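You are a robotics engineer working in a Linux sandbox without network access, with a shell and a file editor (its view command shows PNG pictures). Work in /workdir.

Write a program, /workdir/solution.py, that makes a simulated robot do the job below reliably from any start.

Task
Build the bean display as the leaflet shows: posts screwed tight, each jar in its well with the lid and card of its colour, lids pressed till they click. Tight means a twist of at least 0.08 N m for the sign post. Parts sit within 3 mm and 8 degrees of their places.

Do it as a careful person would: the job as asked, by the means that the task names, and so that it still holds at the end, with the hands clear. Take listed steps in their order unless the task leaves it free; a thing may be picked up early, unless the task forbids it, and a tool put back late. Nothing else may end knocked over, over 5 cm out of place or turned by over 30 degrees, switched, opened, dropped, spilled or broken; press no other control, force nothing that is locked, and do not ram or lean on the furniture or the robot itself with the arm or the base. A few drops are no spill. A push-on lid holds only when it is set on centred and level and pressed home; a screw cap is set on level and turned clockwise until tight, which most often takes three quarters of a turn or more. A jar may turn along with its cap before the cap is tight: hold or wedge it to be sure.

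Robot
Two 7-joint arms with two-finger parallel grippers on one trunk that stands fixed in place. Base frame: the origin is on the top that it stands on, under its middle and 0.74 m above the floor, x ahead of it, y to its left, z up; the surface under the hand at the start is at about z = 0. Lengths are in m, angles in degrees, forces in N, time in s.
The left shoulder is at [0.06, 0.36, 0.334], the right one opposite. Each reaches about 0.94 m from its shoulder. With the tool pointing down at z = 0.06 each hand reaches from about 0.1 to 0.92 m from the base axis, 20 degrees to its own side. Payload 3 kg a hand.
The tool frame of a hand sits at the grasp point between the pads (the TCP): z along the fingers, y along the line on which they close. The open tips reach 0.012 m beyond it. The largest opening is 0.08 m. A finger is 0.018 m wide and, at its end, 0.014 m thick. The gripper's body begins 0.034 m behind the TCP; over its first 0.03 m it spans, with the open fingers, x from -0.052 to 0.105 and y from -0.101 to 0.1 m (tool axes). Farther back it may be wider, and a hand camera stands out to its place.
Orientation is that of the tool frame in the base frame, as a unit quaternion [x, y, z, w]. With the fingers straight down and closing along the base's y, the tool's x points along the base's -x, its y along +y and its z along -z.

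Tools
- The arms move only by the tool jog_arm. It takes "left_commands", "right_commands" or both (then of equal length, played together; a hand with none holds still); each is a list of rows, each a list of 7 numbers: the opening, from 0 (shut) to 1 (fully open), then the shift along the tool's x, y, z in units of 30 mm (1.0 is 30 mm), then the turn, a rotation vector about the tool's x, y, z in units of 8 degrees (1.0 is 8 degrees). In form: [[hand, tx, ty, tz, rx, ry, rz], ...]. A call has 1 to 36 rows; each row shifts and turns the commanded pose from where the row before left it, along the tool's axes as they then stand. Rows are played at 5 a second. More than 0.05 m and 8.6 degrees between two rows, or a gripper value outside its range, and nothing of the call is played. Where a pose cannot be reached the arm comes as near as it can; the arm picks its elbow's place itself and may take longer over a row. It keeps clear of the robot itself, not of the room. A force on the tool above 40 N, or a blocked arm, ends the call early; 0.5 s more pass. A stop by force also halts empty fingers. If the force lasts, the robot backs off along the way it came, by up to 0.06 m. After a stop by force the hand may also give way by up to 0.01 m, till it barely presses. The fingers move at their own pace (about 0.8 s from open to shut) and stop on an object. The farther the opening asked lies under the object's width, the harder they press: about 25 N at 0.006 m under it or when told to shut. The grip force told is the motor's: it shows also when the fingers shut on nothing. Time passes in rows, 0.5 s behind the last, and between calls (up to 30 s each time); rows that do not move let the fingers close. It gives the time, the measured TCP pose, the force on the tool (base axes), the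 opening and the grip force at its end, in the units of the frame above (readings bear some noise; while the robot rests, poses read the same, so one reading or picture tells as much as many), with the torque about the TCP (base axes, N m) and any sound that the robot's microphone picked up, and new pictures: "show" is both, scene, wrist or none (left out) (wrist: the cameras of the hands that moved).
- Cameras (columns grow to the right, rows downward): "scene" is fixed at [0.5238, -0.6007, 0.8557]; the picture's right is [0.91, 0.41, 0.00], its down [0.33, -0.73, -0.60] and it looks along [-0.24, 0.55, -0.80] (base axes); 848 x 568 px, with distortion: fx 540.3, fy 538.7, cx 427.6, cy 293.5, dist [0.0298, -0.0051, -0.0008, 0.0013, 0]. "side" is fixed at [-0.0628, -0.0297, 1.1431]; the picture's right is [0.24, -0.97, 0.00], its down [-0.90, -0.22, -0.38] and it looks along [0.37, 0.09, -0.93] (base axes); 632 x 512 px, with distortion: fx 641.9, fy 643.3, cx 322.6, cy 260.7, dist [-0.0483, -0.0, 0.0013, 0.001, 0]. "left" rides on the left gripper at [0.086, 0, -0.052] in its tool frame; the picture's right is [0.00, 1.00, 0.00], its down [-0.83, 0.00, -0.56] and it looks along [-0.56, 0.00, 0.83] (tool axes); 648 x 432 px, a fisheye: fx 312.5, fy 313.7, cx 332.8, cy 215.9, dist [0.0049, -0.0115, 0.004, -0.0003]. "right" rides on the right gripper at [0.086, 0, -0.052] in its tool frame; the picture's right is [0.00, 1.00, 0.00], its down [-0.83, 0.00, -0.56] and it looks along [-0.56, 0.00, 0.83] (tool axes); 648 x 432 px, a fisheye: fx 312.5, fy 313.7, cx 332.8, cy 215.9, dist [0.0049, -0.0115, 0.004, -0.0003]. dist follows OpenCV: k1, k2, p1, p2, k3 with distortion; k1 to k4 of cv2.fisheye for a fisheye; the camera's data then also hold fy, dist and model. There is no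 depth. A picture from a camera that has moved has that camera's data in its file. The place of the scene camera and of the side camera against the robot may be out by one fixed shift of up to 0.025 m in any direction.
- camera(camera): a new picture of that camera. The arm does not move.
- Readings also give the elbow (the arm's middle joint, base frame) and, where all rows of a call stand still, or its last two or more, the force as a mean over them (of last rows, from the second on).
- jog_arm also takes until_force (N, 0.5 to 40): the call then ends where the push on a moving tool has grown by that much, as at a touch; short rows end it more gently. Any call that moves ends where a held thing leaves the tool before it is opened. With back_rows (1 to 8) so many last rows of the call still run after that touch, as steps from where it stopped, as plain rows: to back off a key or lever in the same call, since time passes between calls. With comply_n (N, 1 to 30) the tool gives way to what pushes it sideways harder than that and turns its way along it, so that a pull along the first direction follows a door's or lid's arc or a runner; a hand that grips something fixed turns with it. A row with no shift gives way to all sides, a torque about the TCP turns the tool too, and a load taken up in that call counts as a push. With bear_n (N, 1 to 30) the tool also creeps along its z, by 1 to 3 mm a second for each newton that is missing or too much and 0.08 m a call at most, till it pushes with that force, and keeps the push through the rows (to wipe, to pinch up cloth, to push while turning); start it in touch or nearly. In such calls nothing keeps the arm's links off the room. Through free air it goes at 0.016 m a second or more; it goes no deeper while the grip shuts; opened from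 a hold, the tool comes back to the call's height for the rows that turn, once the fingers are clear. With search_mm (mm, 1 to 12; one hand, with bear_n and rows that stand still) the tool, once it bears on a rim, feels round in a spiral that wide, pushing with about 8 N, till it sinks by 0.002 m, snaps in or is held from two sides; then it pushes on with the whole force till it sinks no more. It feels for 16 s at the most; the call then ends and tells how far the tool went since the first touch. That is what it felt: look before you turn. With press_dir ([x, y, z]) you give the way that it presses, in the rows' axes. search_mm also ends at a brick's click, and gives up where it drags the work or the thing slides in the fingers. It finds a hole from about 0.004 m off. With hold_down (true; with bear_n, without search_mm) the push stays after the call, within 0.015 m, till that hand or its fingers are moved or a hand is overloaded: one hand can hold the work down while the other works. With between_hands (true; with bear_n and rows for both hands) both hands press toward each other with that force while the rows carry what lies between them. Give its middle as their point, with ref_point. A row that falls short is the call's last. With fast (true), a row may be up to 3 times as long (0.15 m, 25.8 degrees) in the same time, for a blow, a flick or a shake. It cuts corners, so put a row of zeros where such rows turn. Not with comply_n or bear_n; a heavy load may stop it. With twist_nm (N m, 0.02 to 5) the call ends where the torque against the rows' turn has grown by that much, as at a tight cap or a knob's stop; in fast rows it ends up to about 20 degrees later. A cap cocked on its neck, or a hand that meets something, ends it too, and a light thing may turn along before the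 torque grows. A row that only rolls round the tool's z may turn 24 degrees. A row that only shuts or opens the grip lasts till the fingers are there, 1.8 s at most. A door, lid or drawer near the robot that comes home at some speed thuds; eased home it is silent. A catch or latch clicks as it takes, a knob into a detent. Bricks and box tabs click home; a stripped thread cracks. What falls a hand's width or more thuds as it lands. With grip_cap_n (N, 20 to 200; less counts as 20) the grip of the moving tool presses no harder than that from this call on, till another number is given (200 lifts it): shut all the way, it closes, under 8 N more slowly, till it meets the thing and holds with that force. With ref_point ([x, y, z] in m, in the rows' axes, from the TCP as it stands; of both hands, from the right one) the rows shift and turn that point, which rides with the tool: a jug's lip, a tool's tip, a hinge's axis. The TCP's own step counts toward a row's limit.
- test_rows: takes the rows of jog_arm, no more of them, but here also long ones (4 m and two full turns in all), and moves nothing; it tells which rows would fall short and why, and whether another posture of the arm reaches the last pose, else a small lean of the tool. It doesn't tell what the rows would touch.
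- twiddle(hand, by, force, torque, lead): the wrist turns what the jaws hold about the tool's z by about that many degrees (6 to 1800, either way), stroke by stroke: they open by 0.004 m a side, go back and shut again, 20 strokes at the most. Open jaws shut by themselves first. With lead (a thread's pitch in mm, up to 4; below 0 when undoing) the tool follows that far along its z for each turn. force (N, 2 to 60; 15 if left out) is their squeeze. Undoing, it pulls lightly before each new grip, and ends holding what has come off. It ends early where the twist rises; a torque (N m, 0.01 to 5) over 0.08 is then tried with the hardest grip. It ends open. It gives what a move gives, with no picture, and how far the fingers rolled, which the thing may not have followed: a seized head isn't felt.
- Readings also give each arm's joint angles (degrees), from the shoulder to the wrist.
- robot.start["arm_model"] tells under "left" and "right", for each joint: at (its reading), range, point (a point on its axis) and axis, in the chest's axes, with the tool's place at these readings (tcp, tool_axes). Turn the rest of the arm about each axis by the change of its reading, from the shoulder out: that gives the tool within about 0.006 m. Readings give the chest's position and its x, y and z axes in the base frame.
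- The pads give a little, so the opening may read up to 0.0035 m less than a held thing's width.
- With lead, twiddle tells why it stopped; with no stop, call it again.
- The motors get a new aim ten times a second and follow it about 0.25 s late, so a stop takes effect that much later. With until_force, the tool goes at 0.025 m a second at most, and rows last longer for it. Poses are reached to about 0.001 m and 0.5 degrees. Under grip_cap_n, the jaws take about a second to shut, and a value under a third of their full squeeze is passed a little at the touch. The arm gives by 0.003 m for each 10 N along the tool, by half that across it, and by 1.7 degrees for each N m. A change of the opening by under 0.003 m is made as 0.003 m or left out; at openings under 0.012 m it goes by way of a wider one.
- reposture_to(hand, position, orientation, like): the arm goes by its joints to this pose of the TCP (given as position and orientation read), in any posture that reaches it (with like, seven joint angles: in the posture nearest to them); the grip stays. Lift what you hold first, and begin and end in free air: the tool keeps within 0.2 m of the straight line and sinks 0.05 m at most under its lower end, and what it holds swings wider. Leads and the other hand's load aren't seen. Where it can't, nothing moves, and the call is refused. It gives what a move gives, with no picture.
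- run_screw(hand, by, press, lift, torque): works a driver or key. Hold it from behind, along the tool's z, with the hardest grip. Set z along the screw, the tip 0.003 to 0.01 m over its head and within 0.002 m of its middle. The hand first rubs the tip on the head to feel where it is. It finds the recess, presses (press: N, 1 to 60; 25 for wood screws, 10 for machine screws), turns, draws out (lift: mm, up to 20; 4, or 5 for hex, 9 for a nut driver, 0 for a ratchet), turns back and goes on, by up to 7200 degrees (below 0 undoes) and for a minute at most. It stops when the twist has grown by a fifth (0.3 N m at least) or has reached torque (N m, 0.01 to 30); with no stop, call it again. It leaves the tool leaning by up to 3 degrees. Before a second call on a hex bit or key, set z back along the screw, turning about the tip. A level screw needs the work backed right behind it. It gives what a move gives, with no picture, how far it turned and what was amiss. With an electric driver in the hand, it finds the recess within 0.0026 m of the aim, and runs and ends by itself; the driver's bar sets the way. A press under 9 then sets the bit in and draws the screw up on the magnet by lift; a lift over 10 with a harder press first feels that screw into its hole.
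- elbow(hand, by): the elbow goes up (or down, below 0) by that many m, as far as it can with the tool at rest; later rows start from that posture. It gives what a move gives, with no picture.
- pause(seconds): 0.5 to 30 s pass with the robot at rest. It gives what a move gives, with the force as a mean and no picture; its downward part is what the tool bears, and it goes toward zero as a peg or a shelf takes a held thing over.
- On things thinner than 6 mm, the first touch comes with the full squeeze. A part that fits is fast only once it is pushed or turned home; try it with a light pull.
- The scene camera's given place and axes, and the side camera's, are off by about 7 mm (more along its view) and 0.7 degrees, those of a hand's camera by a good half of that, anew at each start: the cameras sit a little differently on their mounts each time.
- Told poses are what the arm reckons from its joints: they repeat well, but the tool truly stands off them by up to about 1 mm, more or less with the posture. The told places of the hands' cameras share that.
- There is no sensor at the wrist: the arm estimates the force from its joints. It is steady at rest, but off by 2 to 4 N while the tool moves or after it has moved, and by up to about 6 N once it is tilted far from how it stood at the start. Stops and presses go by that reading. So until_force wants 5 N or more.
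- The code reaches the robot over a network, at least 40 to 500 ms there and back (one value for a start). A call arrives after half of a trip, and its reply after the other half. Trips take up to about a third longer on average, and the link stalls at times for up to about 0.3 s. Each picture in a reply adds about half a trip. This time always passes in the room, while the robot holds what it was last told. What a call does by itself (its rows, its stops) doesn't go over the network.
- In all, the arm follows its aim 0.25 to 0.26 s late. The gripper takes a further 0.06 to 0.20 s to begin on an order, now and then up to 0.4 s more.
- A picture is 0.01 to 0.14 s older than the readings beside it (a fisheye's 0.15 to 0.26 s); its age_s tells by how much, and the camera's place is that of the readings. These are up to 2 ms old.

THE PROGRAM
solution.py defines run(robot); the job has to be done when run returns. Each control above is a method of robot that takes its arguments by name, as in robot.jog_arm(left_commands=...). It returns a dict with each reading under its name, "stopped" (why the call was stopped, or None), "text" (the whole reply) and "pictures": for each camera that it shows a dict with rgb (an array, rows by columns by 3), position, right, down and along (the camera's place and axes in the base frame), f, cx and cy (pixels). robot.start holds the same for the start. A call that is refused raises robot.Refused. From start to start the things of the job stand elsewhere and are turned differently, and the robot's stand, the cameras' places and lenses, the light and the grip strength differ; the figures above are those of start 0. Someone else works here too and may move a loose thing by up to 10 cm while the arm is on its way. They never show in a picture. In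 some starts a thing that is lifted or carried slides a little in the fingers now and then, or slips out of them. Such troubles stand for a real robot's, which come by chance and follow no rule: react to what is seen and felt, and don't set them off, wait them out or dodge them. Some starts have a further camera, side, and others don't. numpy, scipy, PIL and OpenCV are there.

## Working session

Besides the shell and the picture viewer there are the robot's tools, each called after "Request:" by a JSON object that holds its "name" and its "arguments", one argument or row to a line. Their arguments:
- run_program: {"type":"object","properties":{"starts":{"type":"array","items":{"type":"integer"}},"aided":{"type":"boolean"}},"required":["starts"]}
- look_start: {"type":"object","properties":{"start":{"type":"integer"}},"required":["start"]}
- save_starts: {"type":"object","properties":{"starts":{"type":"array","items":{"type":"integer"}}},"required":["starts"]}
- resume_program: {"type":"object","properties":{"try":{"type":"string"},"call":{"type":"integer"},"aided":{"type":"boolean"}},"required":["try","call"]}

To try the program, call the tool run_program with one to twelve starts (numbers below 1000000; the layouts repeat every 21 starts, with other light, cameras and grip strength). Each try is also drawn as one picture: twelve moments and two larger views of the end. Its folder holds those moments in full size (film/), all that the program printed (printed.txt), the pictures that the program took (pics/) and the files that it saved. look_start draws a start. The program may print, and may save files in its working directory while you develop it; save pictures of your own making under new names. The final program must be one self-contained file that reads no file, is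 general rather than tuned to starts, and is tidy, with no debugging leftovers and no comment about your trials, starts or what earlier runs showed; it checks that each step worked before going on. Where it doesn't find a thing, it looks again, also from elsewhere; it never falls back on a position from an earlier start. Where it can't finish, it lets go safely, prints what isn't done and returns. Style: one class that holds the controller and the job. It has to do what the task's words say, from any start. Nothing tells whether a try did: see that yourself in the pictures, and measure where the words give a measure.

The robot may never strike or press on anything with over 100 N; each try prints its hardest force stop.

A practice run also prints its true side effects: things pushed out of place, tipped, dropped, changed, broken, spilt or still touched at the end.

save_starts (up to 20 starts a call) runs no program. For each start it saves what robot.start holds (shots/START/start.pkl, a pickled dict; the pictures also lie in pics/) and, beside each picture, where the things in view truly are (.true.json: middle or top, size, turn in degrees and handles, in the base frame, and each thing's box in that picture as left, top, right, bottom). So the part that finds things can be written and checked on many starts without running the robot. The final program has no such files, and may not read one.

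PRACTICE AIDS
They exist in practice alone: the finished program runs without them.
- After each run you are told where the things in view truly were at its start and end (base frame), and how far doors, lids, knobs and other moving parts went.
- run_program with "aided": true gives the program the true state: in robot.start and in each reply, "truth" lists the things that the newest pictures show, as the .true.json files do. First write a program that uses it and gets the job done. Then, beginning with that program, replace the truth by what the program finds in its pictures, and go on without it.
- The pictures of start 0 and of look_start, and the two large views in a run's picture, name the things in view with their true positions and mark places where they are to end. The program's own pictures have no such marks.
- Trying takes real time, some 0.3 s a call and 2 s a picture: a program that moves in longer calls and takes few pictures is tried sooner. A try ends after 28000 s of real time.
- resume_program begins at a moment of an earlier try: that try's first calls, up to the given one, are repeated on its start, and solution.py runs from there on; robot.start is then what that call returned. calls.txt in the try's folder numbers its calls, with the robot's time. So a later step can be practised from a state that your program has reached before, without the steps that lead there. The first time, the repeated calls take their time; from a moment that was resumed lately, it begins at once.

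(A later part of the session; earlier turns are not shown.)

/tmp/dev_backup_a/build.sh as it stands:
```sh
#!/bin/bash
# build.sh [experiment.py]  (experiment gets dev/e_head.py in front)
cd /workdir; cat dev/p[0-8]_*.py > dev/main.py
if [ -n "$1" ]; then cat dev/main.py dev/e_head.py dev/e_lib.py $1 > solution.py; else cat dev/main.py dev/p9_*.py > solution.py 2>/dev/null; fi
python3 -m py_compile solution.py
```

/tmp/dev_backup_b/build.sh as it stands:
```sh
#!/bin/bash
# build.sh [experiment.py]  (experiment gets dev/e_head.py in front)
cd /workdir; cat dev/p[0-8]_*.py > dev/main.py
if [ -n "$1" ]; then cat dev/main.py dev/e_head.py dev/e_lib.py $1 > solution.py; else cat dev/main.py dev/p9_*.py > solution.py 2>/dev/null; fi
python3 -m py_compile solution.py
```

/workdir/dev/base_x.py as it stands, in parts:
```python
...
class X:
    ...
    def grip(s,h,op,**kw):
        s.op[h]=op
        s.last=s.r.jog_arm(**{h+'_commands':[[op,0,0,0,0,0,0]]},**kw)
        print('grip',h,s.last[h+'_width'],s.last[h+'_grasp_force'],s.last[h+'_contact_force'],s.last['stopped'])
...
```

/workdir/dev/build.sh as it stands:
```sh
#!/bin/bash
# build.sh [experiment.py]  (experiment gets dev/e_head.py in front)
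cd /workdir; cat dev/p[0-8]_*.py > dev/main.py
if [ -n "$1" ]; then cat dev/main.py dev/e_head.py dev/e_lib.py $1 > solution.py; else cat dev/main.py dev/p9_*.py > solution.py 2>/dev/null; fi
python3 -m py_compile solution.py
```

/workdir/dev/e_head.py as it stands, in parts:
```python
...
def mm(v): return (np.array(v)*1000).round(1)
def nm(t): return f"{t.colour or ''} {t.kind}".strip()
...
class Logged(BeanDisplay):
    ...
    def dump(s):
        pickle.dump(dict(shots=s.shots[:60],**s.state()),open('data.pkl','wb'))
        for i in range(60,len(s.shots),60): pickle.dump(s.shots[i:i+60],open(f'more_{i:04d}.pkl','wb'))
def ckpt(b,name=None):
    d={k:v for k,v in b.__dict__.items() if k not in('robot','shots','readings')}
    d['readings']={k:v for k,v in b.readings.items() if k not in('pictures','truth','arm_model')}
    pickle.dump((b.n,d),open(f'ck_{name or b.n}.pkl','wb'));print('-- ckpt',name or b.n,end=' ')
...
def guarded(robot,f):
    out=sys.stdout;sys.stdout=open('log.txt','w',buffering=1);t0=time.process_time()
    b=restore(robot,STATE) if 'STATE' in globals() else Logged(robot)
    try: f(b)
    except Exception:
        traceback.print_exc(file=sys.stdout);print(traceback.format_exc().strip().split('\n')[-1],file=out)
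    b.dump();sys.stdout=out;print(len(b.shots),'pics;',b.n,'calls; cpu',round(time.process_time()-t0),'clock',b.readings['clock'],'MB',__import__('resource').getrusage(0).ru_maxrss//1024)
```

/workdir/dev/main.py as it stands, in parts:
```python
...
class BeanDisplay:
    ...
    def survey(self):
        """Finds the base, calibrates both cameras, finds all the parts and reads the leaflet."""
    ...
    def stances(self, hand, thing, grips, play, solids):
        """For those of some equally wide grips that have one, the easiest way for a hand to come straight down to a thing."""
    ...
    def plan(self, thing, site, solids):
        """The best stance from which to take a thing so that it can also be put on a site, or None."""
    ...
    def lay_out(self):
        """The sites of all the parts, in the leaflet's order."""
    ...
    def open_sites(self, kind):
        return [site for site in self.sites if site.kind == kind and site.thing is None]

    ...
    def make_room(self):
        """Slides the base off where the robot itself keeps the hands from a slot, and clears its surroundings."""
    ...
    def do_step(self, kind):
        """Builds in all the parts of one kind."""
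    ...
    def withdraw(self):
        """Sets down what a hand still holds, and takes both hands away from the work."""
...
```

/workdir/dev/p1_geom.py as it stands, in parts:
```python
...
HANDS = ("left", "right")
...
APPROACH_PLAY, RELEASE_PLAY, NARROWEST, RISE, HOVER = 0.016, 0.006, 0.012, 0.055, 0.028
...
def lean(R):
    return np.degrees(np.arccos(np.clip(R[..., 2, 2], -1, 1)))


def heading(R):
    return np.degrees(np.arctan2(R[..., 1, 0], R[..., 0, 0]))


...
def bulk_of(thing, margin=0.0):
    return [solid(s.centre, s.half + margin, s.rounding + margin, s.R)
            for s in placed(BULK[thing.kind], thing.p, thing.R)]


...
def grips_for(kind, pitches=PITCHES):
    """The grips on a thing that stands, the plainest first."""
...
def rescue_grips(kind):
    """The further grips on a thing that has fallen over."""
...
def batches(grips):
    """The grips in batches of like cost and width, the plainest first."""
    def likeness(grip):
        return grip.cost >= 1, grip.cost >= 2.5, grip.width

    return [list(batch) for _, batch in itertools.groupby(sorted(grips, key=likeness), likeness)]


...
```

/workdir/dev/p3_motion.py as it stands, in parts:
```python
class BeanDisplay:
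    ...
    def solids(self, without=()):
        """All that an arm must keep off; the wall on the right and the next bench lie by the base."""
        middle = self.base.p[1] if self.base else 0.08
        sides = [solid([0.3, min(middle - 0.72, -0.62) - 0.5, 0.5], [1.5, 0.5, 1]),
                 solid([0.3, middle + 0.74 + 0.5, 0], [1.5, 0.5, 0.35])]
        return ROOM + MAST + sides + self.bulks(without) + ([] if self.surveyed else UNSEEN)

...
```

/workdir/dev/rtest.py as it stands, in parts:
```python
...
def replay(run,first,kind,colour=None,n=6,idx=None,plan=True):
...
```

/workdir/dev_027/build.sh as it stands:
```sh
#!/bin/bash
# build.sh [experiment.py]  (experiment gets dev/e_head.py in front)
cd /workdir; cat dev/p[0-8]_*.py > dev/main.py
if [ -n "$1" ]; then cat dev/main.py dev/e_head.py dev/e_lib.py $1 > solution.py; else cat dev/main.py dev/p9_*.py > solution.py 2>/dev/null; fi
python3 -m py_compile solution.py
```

```bash
cd /workdir
cat > dev/e_mix.py <<'E'
def run(robot):
    rng=np.random.default_rng(int(robot.start['pictures']['scene']['f']*10) if 'pictures' in robot.start and 'scene' in robot.start['pictures'] else 0)
    def f(b):
        try:
            if not b.surveyed:
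                b.drops={k:[str(rng.choice(['rise','hop']))] for k in('post','jar','lid','finial')};print(b.drops)
                b.survey();ckpt(b,'survey');print(b.order,[(mm(m[:3]),m[3:]) for m in b.mount.values()])
                for t in b.things: print(nm(t),mm(t.p),round(heading(t.R),1),round(t.match,2),round(t.cover,1))
            if not b.sites: b.lay_out()
            if b.open_sites('post'): b.make_room()
            for k in('post','jar','lid','sign','finial'):
                if k in('sign','finial') and b.open_sites('post') or k=='finial' and b.open_sites('sign'): continue
                if k=='lid': b.sites=[s for s in b.sites if s.kind!='lid' or s.host.thing]
                try: b.do_step(k)
                except RuntimeError as e: print('STEP FAILED',k,e);b.withdraw()
            ckpt(b,'end');print('DONE')
        finally:
            b.withdraw()
    guarded(robot,f)
E
cd dev; (OMP_NUM_THREADS=1 python3 rtest.py 029_start13 47 finial 2>&1 | tail -12 &  OMP_NUM_THREADS=1 python3 rtest.py 029_start0 20 post 2>&1 | tail -12; wait); cat ev.sh
```

```text
029_start13 2 False 0s 
029_start13 3 True 0s finial c[165. 234.  10.] lean 90 axis [-0.87 -0.49  0.  ] TRUE d[ 0.6 -0.2 -0. ] tilt 90
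  review 0s []
  NO PLAN 3s
029_start0 2 False 1s 
029_start0 3 True 0s post c[288. 225.   9.] lean 90 axis [-1.    0.04  0.  ] TRUE d[-0.   0.8 -0. ] tilt 90
  review 0s []
  plan right pitch -74 w0.018 at [ 0. -8. 20.] cost 9.6 -> [ 256. -450.    9.] lean 90 2s
  plan right pitch -58 w0.008 at [ -0.  -8. 136.] cost 5.8 -> [299. 195.  28.] lean 0 1s
#!/bin/bash
# notable events of runs
for d in "$@"; do echo "## $d"; awk '/== /{split($0,a,"== ");split(a[2],b," \\[");cur=b[1]} /STOW|RELOCATE|FOUND|FAILED|FALSE|NOT SEEN|REFUSED|SHORT|REFIND|lower False|press_home False|Error|heard (thud|crack|knock)|above 40|blocked|exceeded/{print cur":"substr($0,1,130)} /(take_aim|seen_in|finish) v/{s=$0;sub(/.* d\[/,"",s);sub(/\].*/,"",s);split(s,v," ");if(v[1]^2+v[2]^2+v[3]^2>12)print cur":"substr($0,6,120)}' runs/$d/log.txt | uniq; done
```

```bash
cd /workdir && cat dev/p2_vision.py
```

```text
# ---------------------------------------------------------------------------------------- outlines
# An outline has a row for each sample of an edge: its point, the way out of its face, that face's
# normal and the next face's. The edge shows where only the first of the two faces is seen.

def edge(paint, point, outward, own, other):
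    return paint, np.hstack(np.broadcast_arrays(*np.atleast_2d(point, outward, own, other)))


def round_edges(profile, count=36, x=0.0, y=0.0):
    """The edges of a turned shape; each of its corners (radius, height) names the paint from there on."""
    corners = np.array([corner[:2] for corner in profile])
    paints = [corner[2] for corner in profile]
    along = unit(np.diff(corners, axis=0))
    normals = along[:, ::-1] * [1, -1]
    angles, half_step, axis = np.arange(count) * 360 / count, 180 / count, np.array([x, y, 0])

    def ring(v, turn=0.0):
        return spin(UP, angles + turn) @ [v[0], 0, v[1]]

    edges = []
    for i, paint in enumerate(paints[:-1]):
        for corner, j, sign in ((i, i - 1, -1), (i + 1, i + 1, 1)):
            if paint and corners[corner, 0] > 0:
                other = normals[j] if 0 <= j < len(normals) and paints[j] == paint else -normals[i]
                edges.append(edge(paint, axis + ring(corners[corner]), ring(sign * along[i]),
                                  ring(normals[i]), ring(other)))
        samples = int(np.ceil(abs(corners[i + 1, 1] - corners[i, 1]) / 0.004)) if paint else 0
        for share in (np.arange(samples) + 0.5) / max(samples, 1):
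            point = axis + ring(corners[i] + share * (corners[i + 1] - corners[i]))
            edges += [edge(paint, point, ring([1, 0], sign * 90), ring(normals[i], -sign * half_step),
                           ring(normals[i], sign * half_step)) for sign in (-1, 1)]
    return edges


def rim_points(half, way, spacing):
    """Points along the side of a rectangle that lies in the given direction."""
    along = half * (1 - np.abs(way))
    count = int(np.clip(2 * np.linalg.norm(along) / spacing, 3, 30))
    return half * way + along * (1.7 * (np.arange(count)[:, None] + 0.5) / count - 0.85)


def box_edges(paint, half, spacing=0.005):
    half, ways = np.array(half), np.vstack([np.eye(3), -np.eye(3)])
    return [edge(paint, half * (UP + own) + rim_points(half * (1 - np.abs(own)), way, spacing), way, own, way)
            for own in ways for way in ways if own @ way == 0]


def hollow_edges(x, y, z, radius, count, deep=True):
    """The rim of a hole; of a shallow one only the part behind which its shaded wall is seen."""
    radial = spin(UP, np.arange(count) * 360 / count) @ EX
    return [edge("shade", [x, y, z] + radius * radial, -radial, UP, -UP if deep else radial + 0.12 * UP)]


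def base_edges():
    edges = box_edges("wood", [*BASE_HALF, BASE_TOP / 2], 0.01)
    for way in (EX, EY, -EX, -EY):
        edges.append(edge("shade", BASE_TOP * UP + rim_points(np.r_[BASE_HALF, 0], way, 0.01),
                          way, UP, 0.1 * UP - way))
        edges += [edge("shade", [SLOT_X, y, BASE_TOP] + rim_points(np.r_[SLOT_HALF, 0], way, 0.008), -way, UP, -UP)
                  for y in STATIONS]
    for y in STATIONS:
        edges += hollow_edges(WELL_X, y, BASE_TOP, WELL_RADIUS, 36, deep=False)
    return edges + [rim for y in (HOLE_Y, -HOLE_Y) for rim in hollow_edges(HOLE_X, y, BASE_TOP, HOLE_RADIUS, 10)]


def outline_of(edges):
    rows = np.vstack([rows for _, rows in edges])
    point, outward, own, other = np.split(rows, 4, axis=1)
    return Record(point=point, tangent=unit(np.cross(own, outward)), own=own, other=other,
                  paint=np.concatenate([[paint] * len(rows) for paint, rows in edges]))


DOME = [(FINIAL_RADIUS * np.cos(a), FINIAL_HEIGHT + FINIAL_RADIUS * (np.sin(a) - 1), "brass")
        for a in np.radians([0, 15, 30, 45, 60, 75])]
PIN_PROFILE = [(PIN_RADIUS, WOOD, "brass"), (PIN_RADIUS, WOOD + PIN - CHAMFER, "brass"),
               (PIN_RADIUS - CHAMFER, WOOD + PIN, "brass"), (0, WOOD + PIN, None)]
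# The paint "own" stands for a thing's own colour.
OUTLINES = {kind: outline_of(edges) for kind, edges in {
    "base": base_edges(),
    "post": [rim for rim in round_edges([(WOOD_RADIUS, 0, "timber"), (WOOD_RADIUS, WOOD, None)], 20)
             if rim[1][0, 2] != WOOD] + round_edges(PIN_PROFILE, 32),
    "pin": round_edges([(PIN_RADIUS, WOOD + 2 * SIGN_HALF[2], "brass"), *PIN_PROFILE[1:]], 24),
    "jar": round_edges([(JAR_RADIUS, LABEL[0], "own"), (JAR_RADIUS, LABEL[1], None)], 48),
    "lid": round_edges([(LID_RADIUS, 0, "own"), (LID_RADIUS, LID_HEIGHT, "own"), (0, LID_HEIGHT, None)], 48),
    "finial": round_edges([(0, 0, "brass"), (FINIAL_RADIUS, 0, "brass"), *DOME, (0, FINIAL_HEIGHT, None)], 24),
    "card": box_edges("own", CARD_HALF, 0.004),
    "sign": box_edges("dark", SIGN_HALF) + [rim for y in (HOLE_Y, -HOLE_Y) for rim in
                                            hollow_edges(0, y, 2 * SIGN_HALF[2], SIGN_HOLE_RADIUS, 16)],
    "disc": round_edges([(DISC_RADIUS, 0, "own"), (0, 0, None)], 24),
}.items()}
# A label's colour fades where the cosine at which it is seen is under this.
GLARE = {"jar": 0.25}
# For each paint: the middle and half width of its hue, and its least saturation.
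PAINTS = {"red": (358, 13, 0.40), "green": (125, 43, 0.20), "blue": (219, 20, 0.35),
          "yellow": (44, 11, 0.50), "brass": (42, 11, 0.45), "wood": (20, 13, 0.17), "timber": (20, 15, 0.15)}
# These paints are told from what lies behind them by being darker.
DARKER = ("dark", "timber")


# ---------------------------------------------------------------------------------------- pictures

def project(view, points):
    q = (points - view.p) @ view.R
    radius = np.hypot(q[..., 0], q[..., 1]) + 1e-12
    angle = np.arctan2(radius, q[..., 2])
    return q[..., :2] * (angle * np.polyval(view.lens, angle ** 2) / radius)[..., None] * view.focal + view.centre


def rays_through(view, pixels):
    flat = (pixels - view.centre) / view.focal
    angle = radius = np.linalg.norm(flat, axis=-1, keepdims=True)
    for _ in range(5):
        angle = radius / np.polyval(view.lens, angle ** 2)
    return np.concatenate([unit(flat) * np.sin(angle), np.cos(angle)], -1) @ view.R.T


def sample(image, pixels):
    return cv2.remap(image, pixels.astype(np.float32), None, cv2.INTER_LINEAR).astype(np.float32)


def ramp(value, low, high):
    return np.clip((value - low) / (high - low), 0, 1)


def paint_maps(rgb):
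    """For each paint, how much each pixel of a picture without colour cast looks like it, from 0 to 255."""
    hue, saturation, value = cv2.split(cv2.cvtColor(cv2.GaussianBlur(rgb, (0, 0), 0.7), cv2.COLOR_RGB2HSV))
    around = cv2.resize(cv2.medianBlur(np.minimum(value[::4, ::4], 255).astype(np.uint8), 51), value.shape[::-1])
    maps = {"dark": ramp(value / (around + 1.0), 0.85, 0.4) * ramp(saturation, 0.42, 0.3)}
    for paint, (middle, width, least) in PAINTS.items():
        depth = 0.45 * ramp(saturation, 0.1, 0.17) + 0.55 * ramp(saturation, 0.75 * least, 1.25 * least)
        maps[paint] = ramp(np.abs((hue - middle + 180) % 360 - 180), width + 3, width - 3) * depth * ramp(value, 8, 16)
    return {paint: np.rint(255 * likeness).astype(np.uint8) for paint, likeness in maps.items()}


def hidden(eye, points, solids):
    """Which points lie behind one of the solids."""
    if not solids:
        return np.zeros(len(points), bool)
    bodies = stacked(solids)
    half, rounding = bodies.half, bodies.rounding
    origin, ray = (eye - bodies.centre) @ bodies.R, (points - eye) @ bodies.R + 1e-9
    ends = (np.array([-half, half]) - origin) / ray
    enter, leave = ends.min(0).max(-1), ends.max(0).min(-1)
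    square = (ray[..., :2] ** 2).sum(-1)
    nearest = -(origin * ray)[..., :2].sum(-1) / square
    reach = np.hypot(half[..., 0] - rounding, half[..., 1] - rounding) + rounding
    inside = (reach ** 2 - ((origin + nearest[..., None] * ray)[..., :2] ** 2).sum(-1)) / square
    chord = np.sqrt(np.maximum(inside, 0))
    enter, leave = np.maximum(enter, nearest - chord), np.minimum(leave, nearest + chord)
    return ((enter < leave) & (leave > 0) & (enter < 1 - 0.002 / np.linalg.norm(ray, axis=-1))).any(0)


def hand_solids(width):
    """What the gripper hides from its own camera, in the tool frame."""
    return [solid([0, 0, -0.07], [0.033, 0.11, 0.037])] + [piece for side in (-1, 1) for piece in (
        solid([0, side * (width / 2 + 0.008), 0.003], [0.0105, 0.009, 0.0105]),
        solid([0, side * (width / 2 + 0.015), -0.021], [0.012, 0.015, 0.016]))]


# What else of it the other hand's camera cannot see through.
HAND_FITTINGS = [solid([-0.042, 0, -0.061], [0.013, 0.018, 0.02]), solid([0.072, 0, -0.068], [0.04, 0.016, 0.025]),
                 cylinder(0.047, -0.17, -0.1)]


def in_frame(view, pixels, margin=4):
    size = np.array(view.rgb.shape[1::-1])
    return (((pixels > margin) & (pixels < size - 1 - margin)).all(-1)
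            & (np.linalg.norm(pixels - view.centre, axis=-1) < view.focal[0] - margin))


def showing(view, thing, solids):
    """Which samples of a thing's outline a view shows, and how many it would if nothing were in the way."""
    outline = OUTLINES[thing.kind]
    toward = unit((view.p - thing.p) @ thing.R - outline.point)
    rows = np.flatnonzero(((outline.own * toward).sum(1) > GLARE.get(thing.kind, 0))
                          & ((outline.other * toward).sum(1) <= 0) & (outline.point[:, 2] >= thing.sunk))
    points = outline.point[rows] @ thing.R.T + thing.p
    return rows[in_frame(view, project(view, points)) & ~hidden(view.p, points, view.solids + solids)], len(rows)


def find_edges(view, thing, rows, reach):
    """How far from the outline's samples, in pixels, the picture has their edges, and how surely."""
    outline = OUTLINES[thing.kind]
    points = outline.point[rows] @ thing.R.T + thing.p
    pixels = project(view, points)
    slopes = (project(view, points[:, None] + 1e-4 * np.eye(3)) - pixels[:, None]) / 1e-4
    along = unit(np.einsum("ni,nij->nj", outline.tangent[rows] @ thing.R.T, slopes))
    across = along[:, ::-1] * [-1, 1]
    steps = np.arange(-2 * np.ceil(reach) - 6, 2 * np.ceil(reach) + 7) / 2
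    line = pixels[:, None] + steps[:, None] * across[:, None]
    profile = sum(sample(view.rgb, line + shift * along[:, None]) for shift in (-0.7, 0, 0.7)) / (3 * view.grey)
    change = 2 * gaussian_filter1d(profile, 1.6, axis=1, order=1)
    strength = np.linalg.norm(change, axis=2)
    brightening = change.sum(2) / (profile.sum(2) + 30)
    fitting = ramp(-brightening, 0.01, 0.06)
    for paint in set(outline.paint[rows]) - {"shade"}:
        these = outline.paint[rows] == paint
        likeness = sample(view.maps[thing.colour if paint == "own" else paint], line[these]) / 255
        inside, outside = np.roll(likeness, 3, 1), np.roll(likeness, -5, 1)
        fitting[these] = (ramp(inside, 0.1, 0.4) * ramp(brightening[these], 0.01, 0.06) if paint in DARKER
                          else ramp(inside - outside, 0.05, 0.6))
    peak = (strength >= np.roll(strength, 1, 1)) & (strength > np.roll(strength, -1, 1)) & (np.abs(steps) <= reach)
    fitting *= peak * ramp(strength, 2, 5)
    best = (fitting * np.sqrt(strength) * np.exp(-(steps / reach) ** 2)).argmax(1).clip(1, len(steps) - 2)
    before, at, after = (strength[np.arange(len(rows)), best + shift] for shift in (-1, 0, 1))
    offset = steps[best] + np.clip(0.25 * (before - after) / np.minimum(before - 2 * at + after, -1e-6), -0.5, 0.5)
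    pull = np.einsum("nij,nj->ni", slopes, across)
    return offset, fitting[np.arange(len(rows)), best], np.c_[pull, np.radians(np.cross(points - thing.p, pull))]


def fit(views, thing, freedom, error, solids):
    """A copy of a thing that may be off by some error, moved so that its outline lies on the pictures' edges.

    Each row of freedom is a likely shift and turn. The copy's match is the share that was found of its
    outline's samples in sight, and its cover how many whole outlines those make.
    """
    thing = altered(thing)
    moved = np.zeros(len(freedom))
    widest = np.array([max(4.0, error * view.focal[0] / np.linalg.norm(thing.p - view.p)) for view in views])
    for reaches in np.geomspace(widest, 2, 4 + (widest > 12).any()):
        shown = [(view, *showing(view, thing, solids)) for view in views]
        found = [(*find_edges(view, thing, rows, reach), np.full(len(rows), reach))
                 for (view, rows, _), reach in zip(shown, reaches) if len(rows) > 5]
        if not found:
            return altered(thing, match=0.0, cover=0.0, samples=0)
        offset, sure, pull, reach = (np.concatenate(column) for column in zip(*found))
        pull, step = pull @ freedom.T, np.zeros(len(freedom))
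        for share in (0.6, 0.4, 0.25, 0.2):
            weight = sure / (1 + ((offset - pull @ step) / share / reach) ** 2) / (reach / 2) ** 2
            step = np.linalg.solve((pull.T * weight) @ pull + np.eye(len(freedom)), pull.T @ (weight * offset) - moved)
        moved += step
        thing.p, thing.R = thing.p + step @ freedom[:, :3], turn_matrix(step @ freedom[:, 3:]) @ thing.R
        thing.match = np.mean(sure * ramp(np.abs(offset - pull @ step), 2.2, 1.0))
        thing.cover, thing.samples = sum(len(rows) / max(whole, 1) for _, rows, whole in shown), len(sure)
    return thing


def certainty(thing):
    return thing.match * thing.cover / (thing.cover + 0.3)


def support(thing):
    """The evidence for a fitted pose: samples that were found count for it, and those that were not against."""
    return (thing.match - 0.4) * thing.samples


def free(*spreads):
    """The freedom of a pose whose six parts may be off by so much."""
    return np.diag(spreads)[np.flatnonzero(spreads)]


def sliding(thing, spread):
    """The freedom of a thing on the table."""
    turns = thing.kind in ("card", "sign", "base") or thing.kind in STEPS and abs(thing.R[2, 2]) < 0.9
    return free(spread, spread, 0, 0, 0, 1000 * spread * turns)


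def pivoting(thing, pivot, shifts, turns):
    """The freedom of a thing that may be shifted so, and turned so about a point."""
    return np.vstack([np.c_[shifts, 0 * shifts], np.c_[np.radians(np.cross(turns, thing.p - pivot)), turns]])


# ----------------------------------------------------------------------------------------- finding

def mounted(view, mount):
    """Puts a view where its camera truly is: off the told place by the mount's shift and turn."""
    view.p, view.R = view.told_p + view.told_R @ mount[:3], view.told_R @ turn_matrix(mount[3:])
    return view


def find_bar(views, kind, paint, half, height):
    """The long flat-topped thing whose top best fills with a paint while its surroundings don't."""
    cell = 0.004
    grid = [0.0, -0.75, height] + cell * np.moveaxis(np.mgrid[:165, :375, :1], 0, -1)[:, :, 0]
    total, count = np.log(0.1), 1.0
    for view in views:
        pixels = project(view, grid)
        seen = in_frame(view, pixels) & (np.linalg.norm(grid - view.p, axis=-1) < 0.6)
        seen[seen] = ~hidden(view.p, grid[seen], view.solids[:5])
        total, count = total + seen * np.log(0.1 + sample(view.maps[paint], pixels) / 255), count + seen
    likeness = np.exp(total / count).astype(np.float32)
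    offsets = cell * np.moveaxis(np.mgrid[-55:56, -55:56], 0, -1)
    best = (-np.inf,)
    for yaw in range(-40, 41, 2):
        local = np.abs(offsets @ spin(UP, yaw)[:2, :2])
        inner, outer = (local < half).all(-1), (local < np.add(half, 0.02)).all(-1)
        kernel = inner / inner.sum() - 0.5 * (outer & ~inner) / (outer & ~inner).sum()
        _, score, _, (column, row) = cv2.minMaxLoc(cv2.filter2D(likeness, -1, kernel, borderType=cv2.BORDER_CONSTANT))
        best = max(best, (score, yaw, row, column))
    return part(kind, grid[best[2], best[3]] * [1, 1, 0], spin(UP, best[1]))


def solve_mount(views, sightings):
    """The camera's mount, and the base's pose, that best explain where the views showed the base."""
    def misfit(x):
        top, R = x[6:9] + BASE_TOP * UP, spin(UP, x[9])
        errors = [x[:3] / 0.008, x[3:6] / 0.8, [x[8] / 0.0007]]
        for view, seen in zip(views, sightings):
            turn = view.told_R @ turn_matrix(x[3:6]) @ view.R.T
            place = view.told_p + view.told_R @ x[:3] + turn @ (seen.p + BASE_TOP * seen.R[:, 2] - view.p)
            errors += [(place - top) / 0.0005, turn_vector(turn @ seen.R @ R.T) / [0.15, 0.3, 0.08]]
        return np.concatenate(errors)

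    guess = np.r_[np.zeros(6), sightings[0].p, heading(sightings[0].R)]
    x = least_squares(misfit, guess, x_scale=[0.005] * 3 + [1] * 3 + [0.005] * 3 + [1], loss="soft_l1").x
    return x[:6], x[6:9], spin(UP, x[9])


# How each kind is spotted: its paint, the height of the paint's middle, the paint's least and greatest
# area, and the height at which the kind stands.
SPOTS = {"jar": ("own", 0.03, 1e-4, 3e-3, 0.0), "lid": ("own", 0.011, 7e-4, 4e-3, 0.0),
         "card": ("own", 0.033, 8e-5, 4e-3, RACK_FLOOR), "finial": ("brass", 0.014, 1.2e-4, 1e-3, 0.0),
         "post": ("brass", 0.148, 3e-5, 9e-4, HOLDER_TOP), "disc": ("own", DISC_HEIGHT, 1e-4, 9e-4, DISC_HEIGHT)}
# The kinds with one open end: the heights of that and of the other end, and the radius of what shows there.
ENDS = {"jar": ((0.058, 0.003), 0.015), "lid": ((0.0, LID_HEIGHT), 0.022)}
# An open end looks rougher than this.
ROUGH = 0.105


def patches(view, kind, colour):
    """The rays to the patches of a kind's paint, and how near and how far each may be for its size."""
    paint, _, least, greatest, _ = SPOTS[kind]
    mask = view.maps[colour if paint == "own" else paint] > 127
    _, _, blobs, middles = cv2.connectedComponentsWithStats(mask.astype(np.uint8))
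    ranges = view.focal[0] * np.sqrt([least, greatest] / blobs[1:, [cv2.CC_STAT_AREA]])
    return [(ray, near, min(far, 0.62)) for ray, (near, far) in zip(rays_through(view, middles[1:]), ranges) if near < 0.62]


def spot(view, kind, colour, solids):
    """All that may be a standing thing of this kind and colour in one view."""
    _, height, _, _, floor = SPOTS[kind]
    found = []
    for ray, near, far in patches(view, kind, colour):
        away = (height - view.p[2]) / min(ray[2], -0.05)
        p = view.p + away * ray
        if near < away < far and -0.06 < p[0] < 0.7:
            p = np.r_[p[:2] + (kind == "jar") * 0.7 * JAR_RADIUS * unit(ray[:2]), floor]
            guess = part(kind, p, spin(EY, LEAFLET_LEAN - 90) if kind == "disc" else np.eye(3), colour)
            found.append(fit([view], guess, sliding(guess, 0.015), 0.014, solids))
    return [thing for thing in found if thing.match > 0.45 and thing.cover > 0.4]


def nearest_views(views, point, count):
    views = sorted(views, key=lambda view: np.linalg.norm(view.p - point) + 1 - in_frame(view, project(view, point)))
    return [view for view in views[:count] if np.linalg.norm(view.p - point) < 0.6] or views[:1]


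def search(views, kind, colour, solids):
    """The places where the views agree that a thing of this kind and colour stands, the surest first."""
    if kind == "sign":
        rough = find_bar(views, "sign", "dark", SIGN_HALF[:2], 2 * SIGN_HALF[2])
        spotted = [altered(rough, p=rough.p + shift * rough.R[:, 0]) for shift in (0, 0.009, -0.009, 0.018, -0.018)]
    else:
        spotted = [thing for view in views for thing in spot(view, kind, colour, solids)]
    tried, found = [], []
    for thing in sorted(spotted, key=certainty, reverse=True):
        if all(np.linalg.norm(thing.p - other.p) > 0.005 for other in tried + found) and len(found) < 8:
            tried.append(thing)
            found.append(fit(nearest_views(views, thing.p, 12), thing, sliding(thing, 0.005), 0.005, solids))
    found.sort(key=certainty, reverse=True)
    return [t for i, t in enumerate(found) if all(np.linalg.norm(t.p - other.p) > 0.018 for other in found[:i])]


def crossings(views, thing, known):
    """The points, clear of the known solids, where most rays to patches of a thing's paint meet."""
    rays = [(view.p, *patch) for view in views for patch in patches(view, thing.kind, thing.colour)]
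    points = np.zeros((0, 3))
    for (eye, ray, near, far), (eye_b, ray_b, near_b, far_b) in itertools.combinations(rays, 2):
        if ray @ ray_b < 0.97:
            along, along_b, miss = np.linalg.solve(np.c_[ray, -ray_b, unit(np.cross(ray, ray_b))], eye_b - eye)
            point = (eye + along * ray + eye_b + along_b * ray_b) / 2
            if near < along < far and near_b < along_b < far_b and abs(miss) < 0.012 and -0.008 < point[2] < 0.2:
                points = np.vstack([points, point])
    points, chosen = points[gap_to(known, points[:, None], np.zeros(1)) > 0.003], []
    while len(points) and len(chosen) < 3:
        together = np.linalg.norm(points[:, None] - points, axis=-1) < 0.02
        cluster = together[together.sum(1).argmax()]
        chosen.append(np.median(points[cluster], 0))
        points = points[~cluster]
    return chosen


def attitudes(kind):
    """The ways in which a thing may lie, some 20 degrees apart; of two that look alike, only one."""
    tips = range(0, 181 if kind in ("post", "finial") else 91, 18)
    return [spin(UP, turn) @ spin(EY, tip) @ spin(UP, roll) for tip in tips
            for turn in np.linspace(0, 360, 1 + round(17 * np.sin(np.radians(tip))), endpoint=False)
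            for roll in range(0, 180, 30 if kind == "card" else 180)]


def search_fallen(views, thing, solids, known):
    """The poses, in any attitude, that the views agree on for a thing."""
    def tumbled(near, guess, error):
        freedom = pivoting(guess, middle_of(guess), error * np.eye(3), 1000 * error * np.eye(3))
        return fit(near, guess, freedom, error, solids)

    if thing.kind == "sign":
        rough = find_bar(views, "sign", "dark", SIGN_HALF[:0:-1], 2 * SIGN_HALF[0])
        points = [rough.p + SIGN_HALF[0] * UP + shift * rough.R[:, 0] for shift in (0, 0.01, -0.01)]
        turns = [rough.R @ spin(EY, tip) for tip in (70, 90, 110)]
    else:
        points, turns = crossings(views, thing, known), attitudes(thing.kind)
    for point in points:
        near = nearest_views(views, point, 6)
        guesses = [guess for guess in (centred_at(thing, np.maximum(point, [-1, -1, 0.002]), R) for R in turns)
                   if (OUTLINES[thing.kind].point @ guess.R[2]).min() + guess.p[2] > -0.016]
        coarse = sorted((tumbled(near[:3], guess, 0.013) for guess in guesses), key=support)
        seen = max((tumbled(near, guess, 0.006) for guess in coarse[-6:]), key=support)
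        if thing.kind not in ("card", "sign"):
            seen.R = spin(UP, heading(seen.R[:, ::-1])) @ spin(EY, lean(seen.R))
        upward = max(np.vstack([np.eye(3), -np.eye(3)]), key=seen.R[2].dot)
        flat = laid(seen, middle_of(seen), levelled(seen.R, upward))
        flat = fit(near, flat, sliding(flat, 0.003), 0.003, solids)
        yield flat if flat.match > seen.match - 0.1 else seen


def openness(views, thing, solids):
    """How much the views speak for a thing's open end being where its pose has it; zero if no end shows."""
    (heights, radius), vote = ENDS[thing.kind], 0.0
    spokes = np.linspace(0.1, 1, 12)[:, None, None] * radius * (spin(UP, range(0, 360, 20)) @ EX)
    for view, (sign, height) in itertools.product(views, zip((1, -1), heights)):
        centre = thing.p + height * thing.R[:, 2]
        points, toward = centre + spokes @ thing.R.T, view.p - centre
        pixels = project(view, points)
        if (unit(centre - middle_of(thing)) @ unit(toward) > 0.35 and np.linalg.norm(toward) < 0.4
                and in_frame(view, pixels).all() and not hidden(view.p, points[-1], view.solids + solids).any()):
            light = sample(view.rgb, pixels).sum(2) + 15
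            vote += sign * np.log(0.01 + np.median(np.abs(np.diff(light, 2, axis=0)).max(0)) / light.mean() / ROUGH)
    return vote


def right_way_up(views, seen, was, solids):
    """A fitted pose, turned over if its outline was taken end for end; None while that cannot be told.

    A sign topples away from where it was, and a card that leans has its top up.
    """
    if seen.kind in ENDS:
        vote = openness(views, seen, solids)
    elif seen.kind == "sign" and is_fallen(seen):
        vote = seen.R[:2, 2] @ (middle_of(seen) - was.p)[:2] + 1e-9
    else:
        vote = seen.R[2, 2] + 1e-9 if seen.kind == "card" else 1
    return seen if vote > 0 else centred_at(seen, middle_of(seen), seen.R @ spin(EY, 180)) if vote else None
```

```bash
cd /workdir/dev && cat > t.py <<'E'
from rtest import *
b,t,V=replay('029_start13',47,'finial')
b.__dict__.pop('stand',None)
pickle.dump(b.__dict__,open('out/b13.pkl','wb'))
for u in b.things:
    print(u.kind,u.colour,(u.p*1000).round(),round(lean(u.R)))
S=b.solids([t])
for grips in batches(grips_for('finial')+rescue_grips('finial')):
    for h in HANDS:
        st=b.stances(h,t,grips,APPROACH_PLAY,S+bulk_of(t))
        print(h,len(grips),grips[0].width,[(round(np.degrees(np.arctan2(s.grip.R[0,2],-s.grip.R[2,2]))),s.turn,round(s.cost,1)) for s in st][:10])
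E
time OMP_NUM_THREADS=1 python3 t.py
```

```text
029_start13 2 False 0s 
029_start13 3 True 0s finial c[165. 234.  10.] lean 90 axis [-0.87 -0.49  0.  ] TRUE d[ 0.6 -0.2 -0. ] tilt 90
  review 0s []
base None [252. -17.   0.] 0
post None [296. 148.  28.] 0
post None [ 296. -182.   28.] 0
finial None [177. 241.  10.] 90
finial None [485.  22.   0.] 0
sign None [296. -17. 123.] 0
jar red [508. 275.   0.] 0
jar green [ 89. -37.   0.] 0
jar blue [319. 236.   0.] 0
jar yellow [ 66. 187.   0.] 0
lid red [ 490. -338.    0.] 0
lid green [451. -82.   0.] 0
lid blue [ 216. -302.    0.] 0
lid yellow [ 276. -502.    0.] 0
card red [ 309. -359.    5.] 0
card green [ 309. -279.    5.] 0
card blue [ 365. -359.    5.] 0
card yellow [ 365. -279.    5.] 0
leaflet None [519. -56.   0.] 0
holder None [414. 239.   0.] 0
rack None [ 337. -319.    0.] 0
left 1 0.02 []
right 1 0.02 []
left 6 0.02 []
right 6 0.02 []
left 143 0.02 []
right 143 0.02 []
left 8 0.026 []
right 8 0.026 []
real	0m1.800s
user	0m1.635s
sys	0m0.150s
```

```bash
cd /workdir && dev/build.sh dev/e_mix.py && wc solution.py
```

```text
  2132  13814 116543 solution.py
```

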